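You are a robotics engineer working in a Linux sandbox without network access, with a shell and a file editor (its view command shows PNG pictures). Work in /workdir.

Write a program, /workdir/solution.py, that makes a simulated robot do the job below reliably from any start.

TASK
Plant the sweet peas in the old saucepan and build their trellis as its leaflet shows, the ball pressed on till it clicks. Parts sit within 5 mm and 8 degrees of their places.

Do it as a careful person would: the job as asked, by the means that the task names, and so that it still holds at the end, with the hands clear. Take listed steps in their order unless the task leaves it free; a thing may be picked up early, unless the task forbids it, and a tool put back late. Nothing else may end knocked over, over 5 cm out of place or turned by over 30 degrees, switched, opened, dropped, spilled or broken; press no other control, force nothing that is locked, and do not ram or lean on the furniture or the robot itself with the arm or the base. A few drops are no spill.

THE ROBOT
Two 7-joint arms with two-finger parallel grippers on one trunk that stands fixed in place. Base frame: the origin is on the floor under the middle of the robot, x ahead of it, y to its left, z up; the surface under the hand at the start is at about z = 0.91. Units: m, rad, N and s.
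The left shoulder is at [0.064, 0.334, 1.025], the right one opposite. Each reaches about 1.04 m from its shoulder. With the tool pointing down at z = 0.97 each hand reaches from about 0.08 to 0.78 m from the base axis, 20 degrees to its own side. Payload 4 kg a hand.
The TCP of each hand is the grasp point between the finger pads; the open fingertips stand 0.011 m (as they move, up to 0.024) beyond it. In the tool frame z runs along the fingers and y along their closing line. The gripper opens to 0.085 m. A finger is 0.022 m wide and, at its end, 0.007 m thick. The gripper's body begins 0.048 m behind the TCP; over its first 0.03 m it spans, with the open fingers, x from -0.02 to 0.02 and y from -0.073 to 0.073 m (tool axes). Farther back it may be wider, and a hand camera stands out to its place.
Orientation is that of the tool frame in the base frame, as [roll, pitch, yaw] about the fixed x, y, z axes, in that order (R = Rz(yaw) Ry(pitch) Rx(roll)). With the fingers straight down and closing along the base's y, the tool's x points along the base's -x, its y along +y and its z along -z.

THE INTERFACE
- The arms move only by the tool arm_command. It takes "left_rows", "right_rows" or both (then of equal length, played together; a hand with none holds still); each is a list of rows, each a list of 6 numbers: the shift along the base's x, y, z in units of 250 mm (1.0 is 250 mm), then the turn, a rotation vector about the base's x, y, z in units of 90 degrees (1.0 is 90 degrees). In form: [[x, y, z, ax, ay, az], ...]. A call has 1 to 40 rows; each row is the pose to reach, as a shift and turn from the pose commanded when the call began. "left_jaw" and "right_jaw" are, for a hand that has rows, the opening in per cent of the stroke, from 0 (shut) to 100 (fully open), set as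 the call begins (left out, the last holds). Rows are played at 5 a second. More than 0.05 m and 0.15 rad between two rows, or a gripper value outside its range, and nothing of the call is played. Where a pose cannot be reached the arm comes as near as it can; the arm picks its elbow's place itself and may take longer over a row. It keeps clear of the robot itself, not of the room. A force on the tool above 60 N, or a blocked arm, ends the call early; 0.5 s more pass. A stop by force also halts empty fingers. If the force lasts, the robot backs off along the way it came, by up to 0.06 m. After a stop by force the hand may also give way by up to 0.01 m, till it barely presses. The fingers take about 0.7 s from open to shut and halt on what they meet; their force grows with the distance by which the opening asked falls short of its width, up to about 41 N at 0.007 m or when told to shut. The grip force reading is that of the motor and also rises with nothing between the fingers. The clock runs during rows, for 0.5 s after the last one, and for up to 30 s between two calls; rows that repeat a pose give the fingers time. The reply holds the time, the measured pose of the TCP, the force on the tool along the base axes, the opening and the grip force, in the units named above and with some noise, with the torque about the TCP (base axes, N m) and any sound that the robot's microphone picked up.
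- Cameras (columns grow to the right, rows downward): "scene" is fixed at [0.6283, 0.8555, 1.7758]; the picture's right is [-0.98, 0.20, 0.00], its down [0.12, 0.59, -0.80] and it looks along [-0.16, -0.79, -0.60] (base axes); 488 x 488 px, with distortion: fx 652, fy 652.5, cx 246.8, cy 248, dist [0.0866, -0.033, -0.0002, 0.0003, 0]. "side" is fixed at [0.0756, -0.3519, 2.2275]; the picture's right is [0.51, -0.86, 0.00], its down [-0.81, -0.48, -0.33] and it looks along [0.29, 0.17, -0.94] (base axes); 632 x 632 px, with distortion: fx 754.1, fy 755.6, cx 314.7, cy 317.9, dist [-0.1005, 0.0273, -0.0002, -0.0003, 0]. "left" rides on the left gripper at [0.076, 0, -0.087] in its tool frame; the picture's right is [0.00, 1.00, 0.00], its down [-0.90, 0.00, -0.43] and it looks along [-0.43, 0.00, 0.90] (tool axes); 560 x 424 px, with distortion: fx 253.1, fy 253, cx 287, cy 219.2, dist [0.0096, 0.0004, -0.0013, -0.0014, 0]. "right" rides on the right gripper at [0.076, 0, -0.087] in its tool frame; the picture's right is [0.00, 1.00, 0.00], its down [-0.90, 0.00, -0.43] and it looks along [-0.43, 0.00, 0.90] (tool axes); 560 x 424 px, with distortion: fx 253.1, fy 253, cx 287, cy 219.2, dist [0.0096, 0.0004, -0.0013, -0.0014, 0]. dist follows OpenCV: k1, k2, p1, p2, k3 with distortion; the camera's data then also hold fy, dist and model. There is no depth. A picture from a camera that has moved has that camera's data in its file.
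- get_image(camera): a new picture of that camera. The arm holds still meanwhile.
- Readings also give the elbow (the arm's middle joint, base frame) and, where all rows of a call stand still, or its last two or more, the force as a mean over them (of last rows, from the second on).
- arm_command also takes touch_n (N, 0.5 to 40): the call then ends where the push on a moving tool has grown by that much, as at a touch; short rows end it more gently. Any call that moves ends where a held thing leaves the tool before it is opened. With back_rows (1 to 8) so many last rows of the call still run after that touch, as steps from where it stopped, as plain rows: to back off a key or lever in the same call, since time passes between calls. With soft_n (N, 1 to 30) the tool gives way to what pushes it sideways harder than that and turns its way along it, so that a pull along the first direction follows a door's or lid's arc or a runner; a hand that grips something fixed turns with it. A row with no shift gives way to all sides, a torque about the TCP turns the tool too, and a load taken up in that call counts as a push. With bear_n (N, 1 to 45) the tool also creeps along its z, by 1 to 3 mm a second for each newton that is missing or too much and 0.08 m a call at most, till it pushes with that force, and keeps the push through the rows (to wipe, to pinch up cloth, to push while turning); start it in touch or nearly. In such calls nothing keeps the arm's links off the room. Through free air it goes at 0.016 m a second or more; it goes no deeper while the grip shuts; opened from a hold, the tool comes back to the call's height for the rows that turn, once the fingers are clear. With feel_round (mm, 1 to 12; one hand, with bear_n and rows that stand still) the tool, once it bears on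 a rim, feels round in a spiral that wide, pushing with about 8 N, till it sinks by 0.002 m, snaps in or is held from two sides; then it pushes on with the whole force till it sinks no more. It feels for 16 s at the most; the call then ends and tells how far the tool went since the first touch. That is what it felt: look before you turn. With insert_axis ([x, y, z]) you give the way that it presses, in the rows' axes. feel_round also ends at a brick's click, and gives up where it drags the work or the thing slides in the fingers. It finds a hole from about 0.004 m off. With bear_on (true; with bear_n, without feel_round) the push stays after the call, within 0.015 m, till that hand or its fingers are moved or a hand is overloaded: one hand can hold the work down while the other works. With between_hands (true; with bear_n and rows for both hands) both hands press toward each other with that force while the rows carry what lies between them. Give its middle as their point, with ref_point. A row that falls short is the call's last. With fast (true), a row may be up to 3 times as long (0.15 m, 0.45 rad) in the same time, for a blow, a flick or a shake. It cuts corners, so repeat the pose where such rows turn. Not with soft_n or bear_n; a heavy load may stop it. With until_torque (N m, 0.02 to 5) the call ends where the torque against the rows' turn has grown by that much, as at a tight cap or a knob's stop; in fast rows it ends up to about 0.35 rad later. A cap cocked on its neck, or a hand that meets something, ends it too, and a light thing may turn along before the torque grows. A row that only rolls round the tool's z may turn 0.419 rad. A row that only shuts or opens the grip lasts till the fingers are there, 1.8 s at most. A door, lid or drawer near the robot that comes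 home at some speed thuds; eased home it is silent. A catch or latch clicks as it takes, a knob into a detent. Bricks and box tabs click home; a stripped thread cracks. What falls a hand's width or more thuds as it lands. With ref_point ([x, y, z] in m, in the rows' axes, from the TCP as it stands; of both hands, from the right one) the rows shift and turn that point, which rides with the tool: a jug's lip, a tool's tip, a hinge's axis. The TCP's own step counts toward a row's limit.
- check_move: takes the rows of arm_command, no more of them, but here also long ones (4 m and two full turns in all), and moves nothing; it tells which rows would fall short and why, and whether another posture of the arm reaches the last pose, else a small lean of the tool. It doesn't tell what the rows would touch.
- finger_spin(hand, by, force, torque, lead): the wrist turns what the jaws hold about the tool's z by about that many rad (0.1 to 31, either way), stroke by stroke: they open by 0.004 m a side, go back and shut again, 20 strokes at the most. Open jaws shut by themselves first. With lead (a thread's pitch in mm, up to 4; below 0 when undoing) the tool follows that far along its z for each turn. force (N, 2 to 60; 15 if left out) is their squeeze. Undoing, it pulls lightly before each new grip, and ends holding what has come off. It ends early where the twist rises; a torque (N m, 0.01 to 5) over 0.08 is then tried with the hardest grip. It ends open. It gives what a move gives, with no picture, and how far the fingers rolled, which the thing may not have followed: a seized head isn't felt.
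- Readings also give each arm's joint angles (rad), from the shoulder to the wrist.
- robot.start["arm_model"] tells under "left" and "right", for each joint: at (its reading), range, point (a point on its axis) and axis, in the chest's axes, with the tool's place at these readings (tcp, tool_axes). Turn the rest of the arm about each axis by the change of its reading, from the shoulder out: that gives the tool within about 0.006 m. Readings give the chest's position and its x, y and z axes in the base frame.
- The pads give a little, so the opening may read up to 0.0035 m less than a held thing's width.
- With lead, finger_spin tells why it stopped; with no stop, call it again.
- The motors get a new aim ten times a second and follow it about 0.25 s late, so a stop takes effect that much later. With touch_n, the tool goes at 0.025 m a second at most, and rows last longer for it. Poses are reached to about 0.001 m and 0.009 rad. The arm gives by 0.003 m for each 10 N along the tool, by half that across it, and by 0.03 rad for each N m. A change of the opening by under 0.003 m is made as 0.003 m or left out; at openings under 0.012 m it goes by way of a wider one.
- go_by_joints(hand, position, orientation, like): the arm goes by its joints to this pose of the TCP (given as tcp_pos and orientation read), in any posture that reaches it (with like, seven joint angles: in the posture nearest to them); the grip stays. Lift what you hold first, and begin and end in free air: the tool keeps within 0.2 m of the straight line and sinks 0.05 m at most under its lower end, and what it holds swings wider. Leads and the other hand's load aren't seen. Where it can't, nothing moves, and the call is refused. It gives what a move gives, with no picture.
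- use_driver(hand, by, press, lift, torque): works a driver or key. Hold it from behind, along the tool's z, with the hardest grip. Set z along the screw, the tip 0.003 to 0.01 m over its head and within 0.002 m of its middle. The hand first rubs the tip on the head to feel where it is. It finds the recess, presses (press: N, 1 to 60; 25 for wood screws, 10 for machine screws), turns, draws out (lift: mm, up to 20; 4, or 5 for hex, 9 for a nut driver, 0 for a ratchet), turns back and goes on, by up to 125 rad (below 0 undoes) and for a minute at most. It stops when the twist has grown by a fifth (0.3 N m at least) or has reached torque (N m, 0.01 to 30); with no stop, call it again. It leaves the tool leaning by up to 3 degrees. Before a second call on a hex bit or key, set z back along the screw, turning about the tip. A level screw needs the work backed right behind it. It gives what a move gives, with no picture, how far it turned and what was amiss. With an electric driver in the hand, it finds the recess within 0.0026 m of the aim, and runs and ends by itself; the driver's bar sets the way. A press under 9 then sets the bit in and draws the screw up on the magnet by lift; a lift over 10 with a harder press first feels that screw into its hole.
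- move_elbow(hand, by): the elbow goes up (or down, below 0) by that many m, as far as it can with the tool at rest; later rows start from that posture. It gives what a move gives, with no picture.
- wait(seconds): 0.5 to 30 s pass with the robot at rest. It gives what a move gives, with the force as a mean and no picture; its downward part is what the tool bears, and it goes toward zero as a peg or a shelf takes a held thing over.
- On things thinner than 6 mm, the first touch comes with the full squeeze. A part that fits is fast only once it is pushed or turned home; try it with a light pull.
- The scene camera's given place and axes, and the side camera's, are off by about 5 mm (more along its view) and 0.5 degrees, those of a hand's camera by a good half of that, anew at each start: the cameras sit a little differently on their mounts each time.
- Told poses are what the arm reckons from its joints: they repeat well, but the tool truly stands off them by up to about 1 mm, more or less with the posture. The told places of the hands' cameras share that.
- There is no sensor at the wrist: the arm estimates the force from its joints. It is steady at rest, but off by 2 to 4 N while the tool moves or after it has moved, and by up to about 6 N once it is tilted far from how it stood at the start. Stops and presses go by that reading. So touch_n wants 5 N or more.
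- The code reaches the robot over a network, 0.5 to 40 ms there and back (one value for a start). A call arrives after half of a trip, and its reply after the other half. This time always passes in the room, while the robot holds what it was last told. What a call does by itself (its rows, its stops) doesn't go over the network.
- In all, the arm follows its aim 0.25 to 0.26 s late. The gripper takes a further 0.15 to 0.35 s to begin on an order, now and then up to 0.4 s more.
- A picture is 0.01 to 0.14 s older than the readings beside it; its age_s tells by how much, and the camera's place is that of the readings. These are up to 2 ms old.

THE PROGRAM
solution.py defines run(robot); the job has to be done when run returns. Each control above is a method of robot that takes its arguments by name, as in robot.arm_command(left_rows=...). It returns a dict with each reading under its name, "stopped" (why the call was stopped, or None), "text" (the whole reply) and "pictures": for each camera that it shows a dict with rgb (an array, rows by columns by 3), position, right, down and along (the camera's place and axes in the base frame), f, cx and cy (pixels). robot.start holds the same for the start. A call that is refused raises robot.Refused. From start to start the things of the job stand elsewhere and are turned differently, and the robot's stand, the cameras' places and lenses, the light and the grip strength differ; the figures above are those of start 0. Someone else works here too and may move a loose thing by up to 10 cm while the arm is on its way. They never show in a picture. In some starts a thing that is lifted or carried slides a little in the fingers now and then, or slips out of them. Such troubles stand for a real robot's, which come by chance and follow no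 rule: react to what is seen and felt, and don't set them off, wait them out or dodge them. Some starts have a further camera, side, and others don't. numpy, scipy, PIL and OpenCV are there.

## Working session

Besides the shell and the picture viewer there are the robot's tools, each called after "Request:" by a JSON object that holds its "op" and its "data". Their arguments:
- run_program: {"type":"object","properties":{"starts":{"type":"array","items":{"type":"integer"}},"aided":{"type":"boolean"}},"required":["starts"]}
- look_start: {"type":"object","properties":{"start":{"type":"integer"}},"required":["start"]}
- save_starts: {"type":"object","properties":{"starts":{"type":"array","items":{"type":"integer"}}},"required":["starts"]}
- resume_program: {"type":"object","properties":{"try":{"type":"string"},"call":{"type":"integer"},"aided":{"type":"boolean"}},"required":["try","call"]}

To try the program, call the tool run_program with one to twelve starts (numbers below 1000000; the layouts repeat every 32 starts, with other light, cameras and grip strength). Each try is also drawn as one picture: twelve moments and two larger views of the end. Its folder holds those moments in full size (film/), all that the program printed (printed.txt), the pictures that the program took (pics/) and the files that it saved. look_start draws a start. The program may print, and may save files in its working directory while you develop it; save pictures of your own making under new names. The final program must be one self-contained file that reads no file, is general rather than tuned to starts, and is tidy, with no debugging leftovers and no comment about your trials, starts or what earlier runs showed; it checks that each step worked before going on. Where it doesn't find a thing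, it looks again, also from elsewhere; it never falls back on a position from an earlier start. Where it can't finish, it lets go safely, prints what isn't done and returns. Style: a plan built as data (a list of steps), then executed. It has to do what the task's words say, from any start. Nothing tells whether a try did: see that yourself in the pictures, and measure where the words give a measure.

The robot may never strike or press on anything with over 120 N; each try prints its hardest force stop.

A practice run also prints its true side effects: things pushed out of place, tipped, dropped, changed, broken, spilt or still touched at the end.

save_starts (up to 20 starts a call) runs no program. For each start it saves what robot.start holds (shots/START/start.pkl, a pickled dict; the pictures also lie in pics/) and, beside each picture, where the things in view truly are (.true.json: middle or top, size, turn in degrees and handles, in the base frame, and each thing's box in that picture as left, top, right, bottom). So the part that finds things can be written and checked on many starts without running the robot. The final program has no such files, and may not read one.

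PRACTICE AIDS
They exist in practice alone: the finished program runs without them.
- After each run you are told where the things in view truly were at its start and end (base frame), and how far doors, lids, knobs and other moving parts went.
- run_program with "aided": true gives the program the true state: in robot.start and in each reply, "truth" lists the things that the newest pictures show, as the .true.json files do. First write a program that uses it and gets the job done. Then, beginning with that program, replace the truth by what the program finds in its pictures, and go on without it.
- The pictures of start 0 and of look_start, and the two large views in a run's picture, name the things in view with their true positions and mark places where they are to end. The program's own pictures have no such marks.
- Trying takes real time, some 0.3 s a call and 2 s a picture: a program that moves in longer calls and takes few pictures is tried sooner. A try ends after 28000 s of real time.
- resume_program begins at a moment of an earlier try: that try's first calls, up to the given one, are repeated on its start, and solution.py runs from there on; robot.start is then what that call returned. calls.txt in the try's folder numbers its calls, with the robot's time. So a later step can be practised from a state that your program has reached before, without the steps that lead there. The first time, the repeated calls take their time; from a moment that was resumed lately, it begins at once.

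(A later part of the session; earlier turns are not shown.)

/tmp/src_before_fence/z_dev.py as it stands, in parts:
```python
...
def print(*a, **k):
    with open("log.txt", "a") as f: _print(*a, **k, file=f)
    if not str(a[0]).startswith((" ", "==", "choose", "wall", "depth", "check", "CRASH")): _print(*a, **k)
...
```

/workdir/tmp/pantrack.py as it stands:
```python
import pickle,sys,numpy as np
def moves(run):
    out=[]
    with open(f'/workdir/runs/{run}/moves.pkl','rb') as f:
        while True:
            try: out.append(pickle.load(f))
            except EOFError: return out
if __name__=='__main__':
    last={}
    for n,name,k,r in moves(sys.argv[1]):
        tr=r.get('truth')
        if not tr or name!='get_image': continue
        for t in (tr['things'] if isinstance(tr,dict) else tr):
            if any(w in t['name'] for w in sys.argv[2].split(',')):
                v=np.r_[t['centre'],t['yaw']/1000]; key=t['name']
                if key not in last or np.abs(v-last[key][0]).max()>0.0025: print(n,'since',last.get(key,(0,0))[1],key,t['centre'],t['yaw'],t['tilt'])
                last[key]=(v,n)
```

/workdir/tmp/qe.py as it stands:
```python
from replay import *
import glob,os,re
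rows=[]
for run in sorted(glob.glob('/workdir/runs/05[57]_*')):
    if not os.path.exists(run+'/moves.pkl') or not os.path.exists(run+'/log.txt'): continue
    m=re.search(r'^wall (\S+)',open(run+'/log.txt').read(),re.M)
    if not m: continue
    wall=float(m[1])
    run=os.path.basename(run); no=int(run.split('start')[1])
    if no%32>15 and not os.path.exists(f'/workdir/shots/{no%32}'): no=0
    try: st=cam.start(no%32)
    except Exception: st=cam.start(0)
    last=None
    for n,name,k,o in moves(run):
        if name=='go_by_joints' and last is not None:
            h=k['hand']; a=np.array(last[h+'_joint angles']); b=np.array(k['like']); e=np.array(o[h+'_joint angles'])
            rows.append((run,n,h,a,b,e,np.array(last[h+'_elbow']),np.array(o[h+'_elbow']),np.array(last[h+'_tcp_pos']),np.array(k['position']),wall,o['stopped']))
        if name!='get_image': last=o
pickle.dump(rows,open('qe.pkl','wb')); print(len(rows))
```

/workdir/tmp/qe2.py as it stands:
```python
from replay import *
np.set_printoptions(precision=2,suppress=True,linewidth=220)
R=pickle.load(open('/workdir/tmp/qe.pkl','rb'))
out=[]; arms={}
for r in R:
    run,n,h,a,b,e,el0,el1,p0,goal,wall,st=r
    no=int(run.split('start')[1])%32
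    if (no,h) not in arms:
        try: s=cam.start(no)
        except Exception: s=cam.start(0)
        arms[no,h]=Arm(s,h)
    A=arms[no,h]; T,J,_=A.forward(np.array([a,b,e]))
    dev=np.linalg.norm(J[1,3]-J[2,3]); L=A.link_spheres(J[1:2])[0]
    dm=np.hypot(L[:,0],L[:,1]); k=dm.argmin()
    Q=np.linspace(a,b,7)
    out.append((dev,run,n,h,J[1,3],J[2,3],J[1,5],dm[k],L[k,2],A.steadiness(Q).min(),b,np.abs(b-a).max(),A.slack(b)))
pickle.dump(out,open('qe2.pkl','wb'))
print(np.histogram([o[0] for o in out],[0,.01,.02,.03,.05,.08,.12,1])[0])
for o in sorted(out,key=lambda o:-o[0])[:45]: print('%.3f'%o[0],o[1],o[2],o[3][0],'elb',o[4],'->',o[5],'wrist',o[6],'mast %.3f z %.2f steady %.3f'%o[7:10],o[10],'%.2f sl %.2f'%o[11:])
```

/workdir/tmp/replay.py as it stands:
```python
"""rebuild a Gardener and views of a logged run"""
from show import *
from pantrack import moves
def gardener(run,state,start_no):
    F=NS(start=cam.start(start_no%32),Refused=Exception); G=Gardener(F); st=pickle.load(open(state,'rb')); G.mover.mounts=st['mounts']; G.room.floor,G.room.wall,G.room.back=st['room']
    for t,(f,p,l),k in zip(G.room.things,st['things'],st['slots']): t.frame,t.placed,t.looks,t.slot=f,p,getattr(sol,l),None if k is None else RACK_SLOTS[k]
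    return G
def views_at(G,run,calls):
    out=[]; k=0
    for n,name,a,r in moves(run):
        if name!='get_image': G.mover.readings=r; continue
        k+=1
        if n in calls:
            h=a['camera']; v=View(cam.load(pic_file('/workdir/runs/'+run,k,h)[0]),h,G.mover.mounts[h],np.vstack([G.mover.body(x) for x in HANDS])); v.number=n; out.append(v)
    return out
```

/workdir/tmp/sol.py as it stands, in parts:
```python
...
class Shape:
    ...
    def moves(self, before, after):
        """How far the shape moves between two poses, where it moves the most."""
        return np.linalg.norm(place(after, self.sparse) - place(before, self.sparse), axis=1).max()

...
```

Request:
{"op": "run_program", "data": {"starts": [28], "aided": true}}

```text
start 28: the program ran to its end; ended at 614 s after 444 calls; force stops 0; side effects: none; picture: runs/059_start28/film.png
truly, at the start (base frame, m): old red saucepan middle [0.452, -0.025, 0.962], turned -90.0 degrees; white trellis hoop middle [0.369, -0.351, 0.918], turned -94.0 degrees; sweet pea seedling middle [0.293, -0.021, 0.951], turned -35.0 degrees; blue trellis hoop middle [0.552, 0.129, 0.918], turned -88.0 degrees; sweet pea seedling middle [0.279, -0.167, 0.951], turned -99.0 degrees; beaded cane middle [0.575, -0.346, 1.06], turned -74.0 degrees; sweet pea label middle [0.589, -0.394, 0.962], turned -74.0 degrees; sweet pea seedling middle [0.616, -0.146, 0.951], turned 61.0 degrees; beaded cane middle [0.561, -0.298, 1.06], turned -74.0 degrees; beaded cane middle [0.546, -0.25, 1.06], turned -74.0 degrees; green trellis dome middle [0.385, 0.155, 0.948], turned -80.0 degrees; yellow ball finial middle [0.348, -0.224, 0.925], turned -33.0 degrees; cane rack middle [0.568, -0.322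, 0.93], turned -74.0 degrees; trellis leaflet middle [0.766, -0.06, 1.043], turned -90.0 degrees; small pink saucer middle [0.602, 0.33, 0.919], turned -90.0 degrees; bare succulent middle [0.722, 0.27, 0.945], turned -90.0 degrees
truly, at the end (base frame, m): old red saucepan middle [0.452, -0.025, 0.962], turned -90.0 degrees; white trellis hoop middle [0.451, -0.088, 1.156], turned 30.0 degrees; sweet pea seedling middle [0.471, -0.055, 0.991], turned -46.0 degrees; blue trellis hoop middle [0.456, -0.091, 1.083], turned -89.0 degrees; sweet pea seedling middle [0.412, -0.091, 0.991], turned -90.0 degrees; beaded cane middle [0.42, -0.146, 1.07], turned -59.0 degrees; sweet pea label middle [0.388, -0.126, 0.997], turned -91.0 degrees; sweet pea seedling middle [0.471, -0.126, 0.991], turned 77.0 degrees; beaded cane middle [0.42, -0.035, 1.07], turned -25.0 degrees; beaded cane middle [0.516, -0.09, 1.07], turned -44.0 degrees; green trellis dome middle [0.468, -0.09, 1.237], turned -90.0 degrees; yellow ball finial middle [0.452, -0.09, 1.283], turned -159.0 degrees
All steps are done.
```

```bash
cd /workdir && cat > solution.py <<'E'
def run(robot):
    s = robot.start
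    for k in ("t", "stopped", "right_tcp_pos", "right_orientation", "right_joint angles", "right_elbow", "right_wrist_force", "right_width", "left_tcp_pos", "left_joint angles", "left_elbow"):
        print(k, s.get(k))
E
awk '$2>285 && $2<325' runs/059_start28/calls.txt | tr '\n' ';'; grep "^wall" runs/059_start28/log.txt; cd tmp; python - <<'E'
from replay import *
np.set_printoptions(precision=3,suppress=True,linewidth=220)
for n,name,k,o in moves('059_start28'):
    if 212<n<232 and name!='get_image': print(n,name[:3],k.get('hand',''),'%.1f'%o['t'],np.array(o['right_joint angles']),np.array(o['right_elbow']),np.array(o['right_tcp_pos']))
E
```

```text
215 285.8 s arm_command;216 287.0 s arm_command;217 289.3 s arm_command;218 289.3 s get_image;219 289.4 s get_image;220 291.3 s arm_command;221 293.6 s go_by_joints;222 294.8 s go_by_joints;223 297.2 s go_by_joints;224 300.3 s go_by_joints;225 302.8 s go_by_joints;226 304.5 s go_by_joints;227 304.5 s get_image;228 305.3 s arm_command;229 307.6 s arm_command;230 309.0 s arm_command;231 311.3 s arm_command;232 311.8 s get_image;233 313.3 s go_by_joints;234 314.6 s go_by_joints;235 314.6 s get_image;236 315.7 s go_by_joints;237 316.4 s arm_command;238 320.2 s go_by_joints;239 323.1 s go_by_joints;240 323.1 s get_image;241 323.2 s get_image;wall -0.4970000000000001 back 0.6690000000000002 mounts {'left': '[4.5 2.0 -0.3|0.1 -0.1 -0.1]', 'right': '[-0.4 3.3 -5.6|-0.1 -0.0 0.1]'}
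215 arm  285.8 [ 0.267  0.407 -1.03   1.873  1.443  1.447  1.077] [ 0.218 -0.296  1.413] [ 0.505 -0.088  1.115]
216 arm  287.0 [ 0.267  0.408 -1.028  1.876  1.445  1.445  1.073] [ 0.219 -0.295  1.413] [ 0.506 -0.088  1.113]
217 arm  289.3 [ 0.326  0.351 -1.058  1.855  1.361  1.511  1.094] [ 0.195 -0.294  1.422] [ 0.467 -0.078  1.137]
220 arm  291.3 [ 0.326  0.351 -1.056  1.855  1.361  1.511  1.094] [ 0.195 -0.293  1.422] [ 0.468 -0.078  1.137]
221 go_ right 293.6 [ 0.269  0.279 -1.058  1.756  1.478  1.374  1.15 ] [ 0.169 -0.309  1.431] [ 0.502 -0.039  1.217]
222 go_ right 294.8 [ 0.255  0.185 -0.988  1.667  1.585  1.201  1.196] [ 0.132 -0.32   1.439] [ 0.521 -0.012  1.317]
223 go_ right 297.2 [ 0.086 -0.201 -0.613  1.822  1.991  0.635  1.325] [-0.026 -0.344  1.436] [ 0.512 -0.106  1.48 ]
224 go_ right 300.3 [ 0.234 -0.545 -0.166  1.983  1.777  0.309  2.18 ] [-0.152 -0.386  1.384] [ 0.436 -0.237  1.487]
225 go_ right 302.8 [-0.227 -0.377 -0.143  2.119  2.073 -0.223  1.562] [-0.093 -0.3    1.416] [ 0.511 -0.297  1.273]
226 go_ right 304.5 [-0.255 -0.168  0.033  2.264  1.712 -0.489  1.719] [-0.009 -0.318  1.44 ] [ 0.511 -0.314  1.127]
228 arm  305.3 [-0.257 -0.168  0.035  2.255  1.744 -0.496  1.702] [-0.009 -0.317  1.44 ] [ 0.512 -0.314  1.128]
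229 arm  307.6 [-0.209 -0.044 -0.005  2.243  1.464 -0.422  1.946] [ 0.041 -0.331  1.445] [ 0.548 -0.301  1.105]
230 arm  309.0 [-0.209 -0.044 -0.005  2.243  1.464 -0.422  1.948] [ 0.041 -0.331  1.445] [ 0.548 -0.302  1.105]
231 arm  311.3 [-0.241 -0.131 -0.028  2.08   1.986 -0.471  1.372] [ 0.005 -0.322  1.442] [ 0.549 -0.303  1.171]
```

Request:
{"op": "resume_program", "data": {"try": "058_start28", "call": 221, "aided": true}}

```text
start 28: the program ran to its end; ended at 302 s after 0 calls; force stops 0; side effects: none; picture: runs/060_start28/film.png
truly, at the start (base frame, m): old red saucepan middle [0.452, -0.025, 0.962], turned -90.0 degrees; white trellis hoop middle [0.369, -0.351, 0.918], turned -94.0 degrees; sweet pea seedling middle [0.293, -0.021, 0.951], turned -35.0 degrees; blue trellis hoop middle [0.552, 0.129, 0.918], turned -88.0 degrees; sweet pea seedling middle [0.279, -0.167, 0.951], turned -99.0 degrees; beaded cane middle [0.575, -0.346, 1.06], turned -74.0 degrees; sweet pea label middle [0.589, -0.394, 0.962], turned -74.0 degrees; sweet pea seedling middle [0.616, -0.146, 0.951], turned 61.0 degrees; beaded cane middle [0.561, -0.298, 1.06], turned -74.0 degrees; beaded cane middle [0.546, -0.25, 1.06], turned -74.0 degrees; green trellis dome middle [0.385, 0.155, 0.948], turned -80.0 degrees; yellow ball finial middle [0.348, -0.224, 0.925], turned -33.0 degrees; cane rack middle [0.568, -0.322, 0.93], turned -74.0 degrees; trellis leaflet middle [0.766, -0.06, 1.043], turned -90.0 degrees; small pink saucer middle [0.602, 0.33, 0.919], turned -90.0 degrees; bare succulent middle [0.722, 0.27, 0.945], turned -90.0 degrees
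truly, at the end (base frame, m): old red saucepan middle [0.452, -0.025, 0.962], turned -90.0 degrees; white trellis hoop middle [0.369, -0.351, 0.918], turned -94.0 degrees; sweet pea seedling middle [0.471, -0.055, 0.991], turned -49.0 degrees; blue trellis hoop middle [0.552, 0.129, 0.918], turned -88.0 degrees; sweet pea seedling middle [0.412, -0.091, 0.991], turned -95.0 degrees; beaded cane middle [0.574, -0.346, 1.06], turned -73.0 degrees; sweet pea label middle [0.388, -0.125, 0.997], turned -92.0 degrees; sweet pea seedling middle [0.471, -0.125, 0.991], turned 74.0 degrees; beaded cane middle [0.56, -0.298, 1.06], turned -73.0 degrees; beaded cane middle [0.516, -0.09, 1.07], turned -46.0 degrees; green trellis dome middle [0.385, 0.155, 0.948], turned -80.0 degrees; yellow ball finial middle [0.348, -0.224, 0.925], turned -33.0 degrees; trellis leaflet middle [0.766, -0.06, 1.043], turned -90.0 degrees; small pink saucer middle [0.602, 0.33, 0.919], turned -90.0 degrees; pink teacup middle [0.726, 0.363, 0.936], turned -130.0 degrees; cane rack middle [0.567, -0.322, 0.93], turned -73.0 degrees
t 302.0
stopped stopped (right hand): the arm was blocked (upper arm on something outside); the commanded pose is now the measured one
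right_tcp_pos [0.3794, -0.1309, 1.4705]
right_orientation [-1.208, 0.398, -1.222]
right_joint angles [0.552, -0.468, -0.387, 2.101, 1.981, 0.794, 2.224]
right_elbow [-0.1007, -0.436, 1.3991]
right_wrist_force [-1.0, -1.2, -3.1]
right_width 0.0224
left_tcp_pos [0.5159, 0.055, 1.0375]
left_joint angles [0.037, 0.527, 0.037, 1.723, -1.166, 1.264, 2.183]
left_elbow [0.2721, 0.3281, 1.389]
```

Request:
{"op": "resume_program", "data": {"try": "058_start28", "call": 220, "aided": true}}

```text
start 28: the program ran to its end; ended at 298 s after 0 calls; force stops 0; side effects: none; picture: runs/061_start28/film.png
truly, at the start (base frame, m): old red saucepan middle [0.452, -0.025, 0.962], turned -90.0 degrees; white trellis hoop middle [0.369, -0.351, 0.918], turned -94.0 degrees; sweet pea seedling middle [0.293, -0.021, 0.951], turned -35.0 degrees; blue trellis hoop middle [0.552, 0.129, 0.918], turned -88.0 degrees; sweet pea seedling middle [0.279, -0.167, 0.951], turned -99.0 degrees; beaded cane middle [0.575, -0.346, 1.06], turned -74.0 degrees; sweet pea label middle [0.589, -0.394, 0.962], turned -74.0 degrees; sweet pea seedling middle [0.616, -0.146, 0.951], turned 61.0 degrees; beaded cane middle [0.561, -0.298, 1.06], turned -74.0 degrees; beaded cane middle [0.546, -0.25, 1.06], turned -74.0 degrees; green trellis dome middle [0.385, 0.155, 0.948], turned -80.0 degrees; yellow ball finial middle [0.348, -0.224, 0.925], turned -33.0 degrees; cane rack middle [0.568, -0.322, 0.93], turned -74.0 degrees; trellis leaflet middle [0.766, -0.06, 1.043], turned -90.0 degrees; small pink saucer middle [0.602, 0.33, 0.919], turned -90.0 degrees; bare succulent middle [0.722, 0.27, 0.945], turned -90.0 degrees
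truly, at the end (base frame, m): old red saucepan middle [0.452, -0.025, 0.962], turned -90.0 degrees; white trellis hoop middle [0.369, -0.351, 0.918], turned -94.0 degrees; sweet pea seedling middle [0.471, -0.055, 0.991], turned -49.0 degrees; blue trellis hoop middle [0.552, 0.129, 0.918], turned -88.0 degrees; sweet pea seedling middle [0.412, -0.091, 0.991], turned -95.0 degrees; beaded cane middle [0.574, -0.346, 1.06], turned -73.0 degrees; sweet pea label middle [0.388, -0.125, 0.997], turned -92.0 degrees; sweet pea seedling middle [0.471, -0.125, 0.991], turned 74.0 degrees; beaded cane middle [0.56, -0.298, 1.06], turned -73.0 degrees; beaded cane middle [0.516, -0.09, 1.07], turned -46.0 degrees; green trellis dome middle [0.385, 0.155, 0.948], turned -80.0 degrees; yellow ball finial middle [0.348, -0.224, 0.925], turned -33.0 degrees; trellis leaflet middle [0.766, -0.06, 1.043], turned -90.0 degrees; small pink saucer middle [0.602, 0.33, 0.919], turned -90.0 degrees; pink teacup middle [0.726, 0.363, 0.936], turned -130.0 degrees; cane rack middle [0.567, -0.322, 0.93], turned -73.0 degrees
t 298.3
stopped None
right_tcp_pos [0.4543, -0.075, 1.4372]
right_orientation [-1.049, 1.002, -0.946]
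right_joint angles [0.127, -0.248, -0.738, 2.005, 2.066, 0.813, 1.421]
right_elbow [-0.0457, -0.351, 1.4321]
right_wrist_force [-2.8, -0.8, -2.2]
right_width 0.0224
left_tcp_pos [0.5158, 0.0549, 1.0375]
left_joint angles [0.037, 0.527, 0.037, 1.723, -1.166, 1.262, 2.183]
left_elbow [0.2721, 0.3281, 1.388]
```

```bash
cd /workdir/tmp && sed -i "s#runs/05\[57\]_\*#runs/05[34579]_*#" qe.py && time python qe.py && time python qe2.py
```

```text
7810
[7286  471   41    0    2    1    9]
0.232 054_start416 225 l elb [-0.34  0.31  1.15] -> [-0.23  0.43  1.32] wrist [-0.25  0.12  1.39] mast 0.279 z 1.39 steady 0.101 [-0.08 -1.25 -0.63  1.56  0.31  1.44  0.05] 0.46 sl 0.60
0.207 054_start82 252 r elb [-0.26 -0.25  1.29] -> [-0.18 -0.43  1.36] wrist [ 0.05 -0.23  1.35] mast 0.231 z 1.34 steady 0.027 [-0.27 -0.89 -0.38  2.2  -1.84  0.53 -1.4 ] 0.24 sl 0.33
0.205 054_start416 224 l elb [-0.32  0.31  1.2 ] -> [-0.23  0.45  1.31] wrist [-0.17  0.18  1.45] mast 0.247 z 1.45 steady 0.106 [-0.08 -1.13 -0.44  1.64  0.13  1.42  0.28] 0.47 sl 0.62
0.194 054_start416 226 l elb [-0.35  0.31  1.13] -> [-0.27  0.4   1.28] wrist [-0.29  0.1   1.35] mast 0.304 z 1.35 steady 0.098 [-0.08 -1.31 -0.72  1.52  0.4   1.46 -0.06] 0.52 sl 0.58
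0.171 054_start416 223 l elb [-0.3   0.31  1.25] -> [-0.23  0.46  1.3 ] wrist [-0.09  0.24  1.48] mast 0.256 z 1.48 steady 0.109 [-0.08 -1.01 -0.25  1.72 -0.05  1.39  0.5 ] 0.42 sl 0.65
0.158 054_start416 227 l elb [-0.35  0.31  1.1 ] -> [-0.3   0.38  1.23] wrist [-0.32  0.08  1.31] mast 0.331 z 1.31 steady 0.095 [-0.07 -1.38 -0.82  1.48  0.49  1.47 -0.17] 0.46 sl 0.57
0.155 054_start416 228 l elb [-0.36  0.31  1.08] -> [-0.31  0.36  1.21] wrist [-0.35  0.06  1.27] mast 0.331 z 1.04 steady 0.092 [-0.07 -1.44 -0.91  1.44  0.58  1.48 -0.28] 0.40 sl 0.56
0.141 053_start416 172 r elb [-0.2  -0.23  1.34] -> [-0.17 -0.37  1.38] wrist [ 0.11 -0.22  1.4 ] mast 0.228 z 1.38 steady 0.028 [-0.38 -0.7  -0.43  2.03  0.99  0.1   1.85] 0.34 sl 0.50
0.128 054_start416 229 l elb [-0.36  0.31  1.05] -> [-0.33  0.35  1.17] wrist [-0.38  0.04  1.21] mast 0.332 z 1.03 steady 0.089 [-0.07 -1.5  -1.01  1.41  0.67  1.5  -0.39] 0.42 sl 0.55
0.084 059_start28 224 r elb [-0.17 -0.31  1.37] -> [-0.15 -0.39  1.38] wrist [ 0.14 -0.26  1.42] mast 0.278 z 1.41 steady 0.021 [-0.13 -0.58 -0.27  1.98  2.42  0.07  1.43] 0.57 sl 0.55
0.079 054_start416 230 l elb [-0.36  0.31  1.07] -> [-0.34  0.31  1.15] wrist [-0.39  0.    1.15] mast 0.331 z 1.04 steady 0.082 [-0.08 -1.45 -1.33  1.36  0.57  1.35 -0.68] 0.46 sl 0.69
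0.063 057_start177 384 r elb [ 0.18 -0.32  1.43] -> [ 0.24 -0.32  1.41] wrist [ 0.43 -0.13  1.38] mast 0.344 z 1.13 steady 0.101 [ 0.13  0.3  -0.51  1.46 -2.6  -1.82  0.79] 0.56 sl 0.22
0.030 055_start455 157 r elb [ 0.05 -0.18  1.42] -> [ 0.04 -0.2   1.43] wrist [ 0.26 -0.34  1.25] mast 0.185 z 1.42 steady 0.026 [-1.56 -0.36 -1.12  2.33  1.59 -0.71  1.28] 0.36 sl 0.20
0.030 053_start405 390 r elb [-0.21 -0.41  1.34] -> [-0.2  -0.44  1.34] wrist [ 0.1  -0.38  1.42] mast 0.347 z 1.10 steady 0.069 [-2.77  0.72 -2.83  2.03 -0.54  0.91  2.31] 0.41 sl 0.22
0.028 055_start458 42 r elb [ 0.29 -0.44  1.36] -> [ 0.27 -0.45  1.37] wrist [ 0.16 -0.17  1.27] mast 0.233 z 1.27 steady 0.072 [ 2.66 -0.67  0.94  2.34  1.35  1.69  2.81] 0.54 sl 0.19
0.028 054_start416 231 l elb [-0.36  0.31  1.09] -> [-0.35  0.3   1.12] wrist [-0.41 -0.    1.07] mast 0.331 z 1.04 steady 0.076 [-0.09 -1.4  -1.65  1.31  0.47  1.21 -0.97] 0.38 sl 0.80
0.028 053_start419 41 r elb [ 0.29 -0.44  1.36] -> [ 0.27 -0.45  1.37] wrist [ 0.16 -0.17  1.27] mast 0.231 z 1.27 steady 0.072 [ 2.68 -0.67  0.95  2.34  1.35  1.69  2.8 ] 0.54 sl 0.19
0.027 055_start455 156 r elb [ 0.01 -0.18  1.41] -> [ 0.   -0.2   1.42] wrist [ 0.24 -0.3   1.24] mast 0.179 z 1.41 steady 0.026 [-1.29 -0.38 -1.02  2.4   1.44 -0.74  1.23] 0.35 sl 0.13
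0.027 055_start455 158 r elb [ 0.09 -0.19  1.42] -> [ 0.07 -0.21  1.43] wrist [ 0.27 -0.38  1.26] mast 0.207 z 1.42 steady 0.028 [-1.83 -0.34 -1.23  2.26  1.74 -0.68  1.33] 0.36 sl 0.27
0.027 055_start463 8 r elb [-0.04 -0.43  1.42] -> [-0.02 -0.45  1.42] wrist [ 0.23 -0.32  1.56] mast 0.353 z 1.12 steady 0.071 [-2.22  0.33 -2.64  1.41  0.3   1.69  2.81] 0.24 sl 0.24
0.027 055_start463 6 r elb [ 0.02 -0.46  1.42] -> [ 0.03 -0.48  1.42] wrist [ 0.28 -0.32  1.54] mast 0.363 z 1.12 steady 0.049 [-1.78  0.33 -2.3   1.42  0.31  1.8   2.73] 0.38 sl 0.25
0.026 057_start481 4 r elb [ 0.02 -0.46  1.42] -> [ 0.03 -0.48  1.42] wrist [ 0.28 -0.33  1.53] mast 0.364 z 1.12 steady 0.046 [-1.77  0.34 -2.28  1.43  0.32  1.75  2.7 ] 0.40 sl 0.29
0.025 055_start453 343 r elb [ 0.06 -0.19  1.42] -> [ 0.05 -0.21  1.43] wrist [ 0.34 -0.3   1.5 ] mast 0.198 z 1.42 steady 0.049 [ 1.71  0.32  2.14  1.5   1.56 -0.84  0.34] 0.50 sl 0.91
0.025 057_start184 157 r elb [ 0.07 -0.19  1.42] -> [ 0.06 -0.21  1.43] wrist [ 0.25 -0.4   1.27] mast 0.205 z 1.42 steady 0.015 [-1.71 -0.32 -1.03  2.28  1.91 -0.72  1.47] 0.33 sl 0.25
0.025 053_start405 385 r elb [-0.13 -0.43  1.38] -> [-0.13 -0.45  1.38] wrist [ 0.16 -0.32  1.42] mast 0.352 z 1.11 steady 0.061 [-2.58  0.55 -2.89  2.   -0.46  0.65  2.15] 0.54 sl 0.16
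0.025 057_start481 5 r elb [-0.03 -0.43  1.42] -> [-0.01 -0.45  1.42] wrist [ 0.23 -0.31  1.56] mast 0.354 z 1.12 steady 0.061 [-2.17  0.32 -2.62  1.4   0.31  1.69  2.78] 0.52 sl 0.27
0.025 055_start463 7 r elb [-0.02 -0.42  1.43] -> [-0.01 -0.44  1.43] wrist [ 0.24 -0.3   1.57] mast 0.352 z 1.13 steady 0.062 [-2.15  0.29 -2.62  1.38  0.29  1.78  2.85] 0.49 sl 0.21
0.024 057_start483 7 r elb [-0.   -0.46  1.42] -> [ 0.01 -0.48  1.42] wrist [ 0.24 -0.31  1.56] mast 0.364 z 1.12 steady 0.061 [-1.89  0.36 -2.51  1.4   0.41  1.72  2.65] 0.39 sl 0.32
0.024 053_start405 446 r elb [-0.09 -0.4   1.41] -> [-0.09 -0.42  1.41] wrist [ 0.21 -0.42  1.52] mast 0.344 z 1.12 steady 0.056 [-2.61  0.4  -2.55  1.55 -0.57  1.19  0.9 ] 0.48 sl 0.44
0.024 055_start454 455 l elb [0.26 0.49 1.36] -> [0.24 0.49 1.37] wrist [0.23 0.2  1.47] mast 0.304 z 1.47 steady 0.070 [-0.6   0.67 -2.34  1.67 -1.74 -1.21 -2.6 ] 0.17 sl 0.46
0.023 057_start480 39 r elb [-0.05 -0.2   1.41] -> [-0.06 -0.17  1.4 ] wrist [ 0.26 -0.17  1.36] mast 0.193 z 1.39 steady 0.057 [ 2.36  0.42  2.21  1.99 -0.53  0.74 -2.83] 0.40 sl 0.22
0.023 057_start187 6 r elb [ 0.05 -0.44  1.43] -> [ 0.06 -0.46  1.43] wrist [ 0.3  -0.29  1.54] mast 0.361 z 1.13 steady 0.036 [-1.56  0.27 -2.12  1.36  0.3   1.72  2.66] 0.53 sl 0.32
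0.023 053_start416 255 r elb [ 0.04 -0.24  1.44] -> [ 0.04 -0.27  1.44] wrist [ 0.32 -0.29  1.31] mast 0.248 z 1.44 steady 0.011 [-1.45 -0.19 -1.35  2.04 -0.68  1.13  1.52] 0.27 sl 0.49
0.023 057_start480 21 r elb [ 0.05 -0.21  1.43] -> [ 0.06 -0.2   1.42] wrist [ 0.29 -0.35  1.57] mast 0.218 z 1.43 steady 0.032 [ 1.82  0.27  2.43  1.31 -0.25  1.86 -2.87] 0.55 sl 0.18
0.023 053_start405 330 r elb [ 0.12 -0.2   1.42] -> [ 0.11 -0.18  1.42] wrist [ 0.33 -0.11  1.21] mast 0.237 z 1.42 steady 0.085 [-2.14 -0.33 -2.67  2.04  0.82  1.1  -2.18] 0.36 sl 0.39
0.022 053_start405 384 r elb [-0.11 -0.43  1.4 ] -> [-0.1  -0.45  1.39] wrist [ 0.18 -0.34  1.46] mast 0.353 z 1.12 steady 0.069 [-2.51  0.5  -2.79  1.83 -0.37  0.81  1.71] 0.47 sl 0.27
0.022 057_start483 6 r elb [ 0.04 -0.48  1.42] -> [ 0.06 -0.49  1.41] wrist [ 0.29 -0.32  1.53] mast 0.370 z 1.12 steady 0.048 [-1.59  0.37 -2.22  1.42  0.39  1.77  2.61] 0.30 sl 0.27
0.022 057_start185 43 r elb [ 0.01 -0.22  1.43] -> [ 0.01 -0.25  1.43] wrist [ 0.32 -0.21  1.4 ] mast 0.225 z 1.43 steady 0.031 [-1.18 -0.27 -1.24  1.74 -0.44  1.15  1.62] 0.62 sl 0.79
0.022 053_start405 425 r elb [-0.04 -0.37  1.43] -> [-0.04 -0.39  1.43] wrist [ 0.27 -0.38  1.44] mast 0.338 z 1.13 steady 0.051 [-2.6   0.27 -2.54  1.78 -0.63  1.2   0.17] 0.35 sl 0.45
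0.022 053_start419 247 r elb [ 0.12 -0.36  1.44] -> [ 0.1  -0.36  1.44] wrist [ 0.2  -0.06  1.39] mast 0.209 z 1.39 steady 0.017 [-0.3   0.18 -1.57  1.74 -1.9  -1.49 -1.72] 0.18 sl 0.56
0.022 053_start289 39 r elb [ 0.21 -0.12  1.36] -> [ 0.19 -0.13  1.37] wrist [ 0.28 -0.41  1.27] mast 0.239 z 1.32 steady 0.069 [-2.22 -0.64 -1.16  2.19 -1.36  1.77 -2.75] 0.53 sl 0.27
0.022 053_start419 412 r elb [ 0.05 -0.19  1.42] -> [ 0.05 -0.21  1.43] wrist [ 0.27 -0.32  1.24] mast 0.200 z 1.42 steady 0.040 [-1.58 -0.32 -1.26  2.32 -0.95  0.55  1.02] 0.50 sl 0.21
0.021 053_start405 389 r elb [-0.14 -0.45  1.38] -> [-0.13 -0.46  1.37] wrist [ 0.14 -0.32  1.43] mast 0.352 z 1.43 steady 0.062 [-2.54  0.58 -2.91  1.98 -0.35  0.67  2.02] 0.07 sl 0.14
0.021 053_start405 161 r elb [ 0.1  -0.2   1.42] -> [ 0.09 -0.22  1.43] wrist [ 0.27 -0.42  1.27] mast 0.228 z 1.42 steady 0.023 [-1.98 -0.31 -1.21  2.23  1.92 -0.62  1.34] 0.28 sl 0.30
0.021 057_start185 42 r elb [ 0.01 -0.22  1.43] -> [ 0.01 -0.24  1.43] wrist [ 0.32 -0.23  1.42] mast 0.221 z 1.43 steady 0.037 [-1.19 -0.28 -1.15  1.69 -0.41  1.24  1.07] 0.54 sl 0.80
real	0m2.261s
user	0m2.031s
sys	0m0.105s

real	0m3.968s
user	0m4.066s
sys	0m0.084s
```

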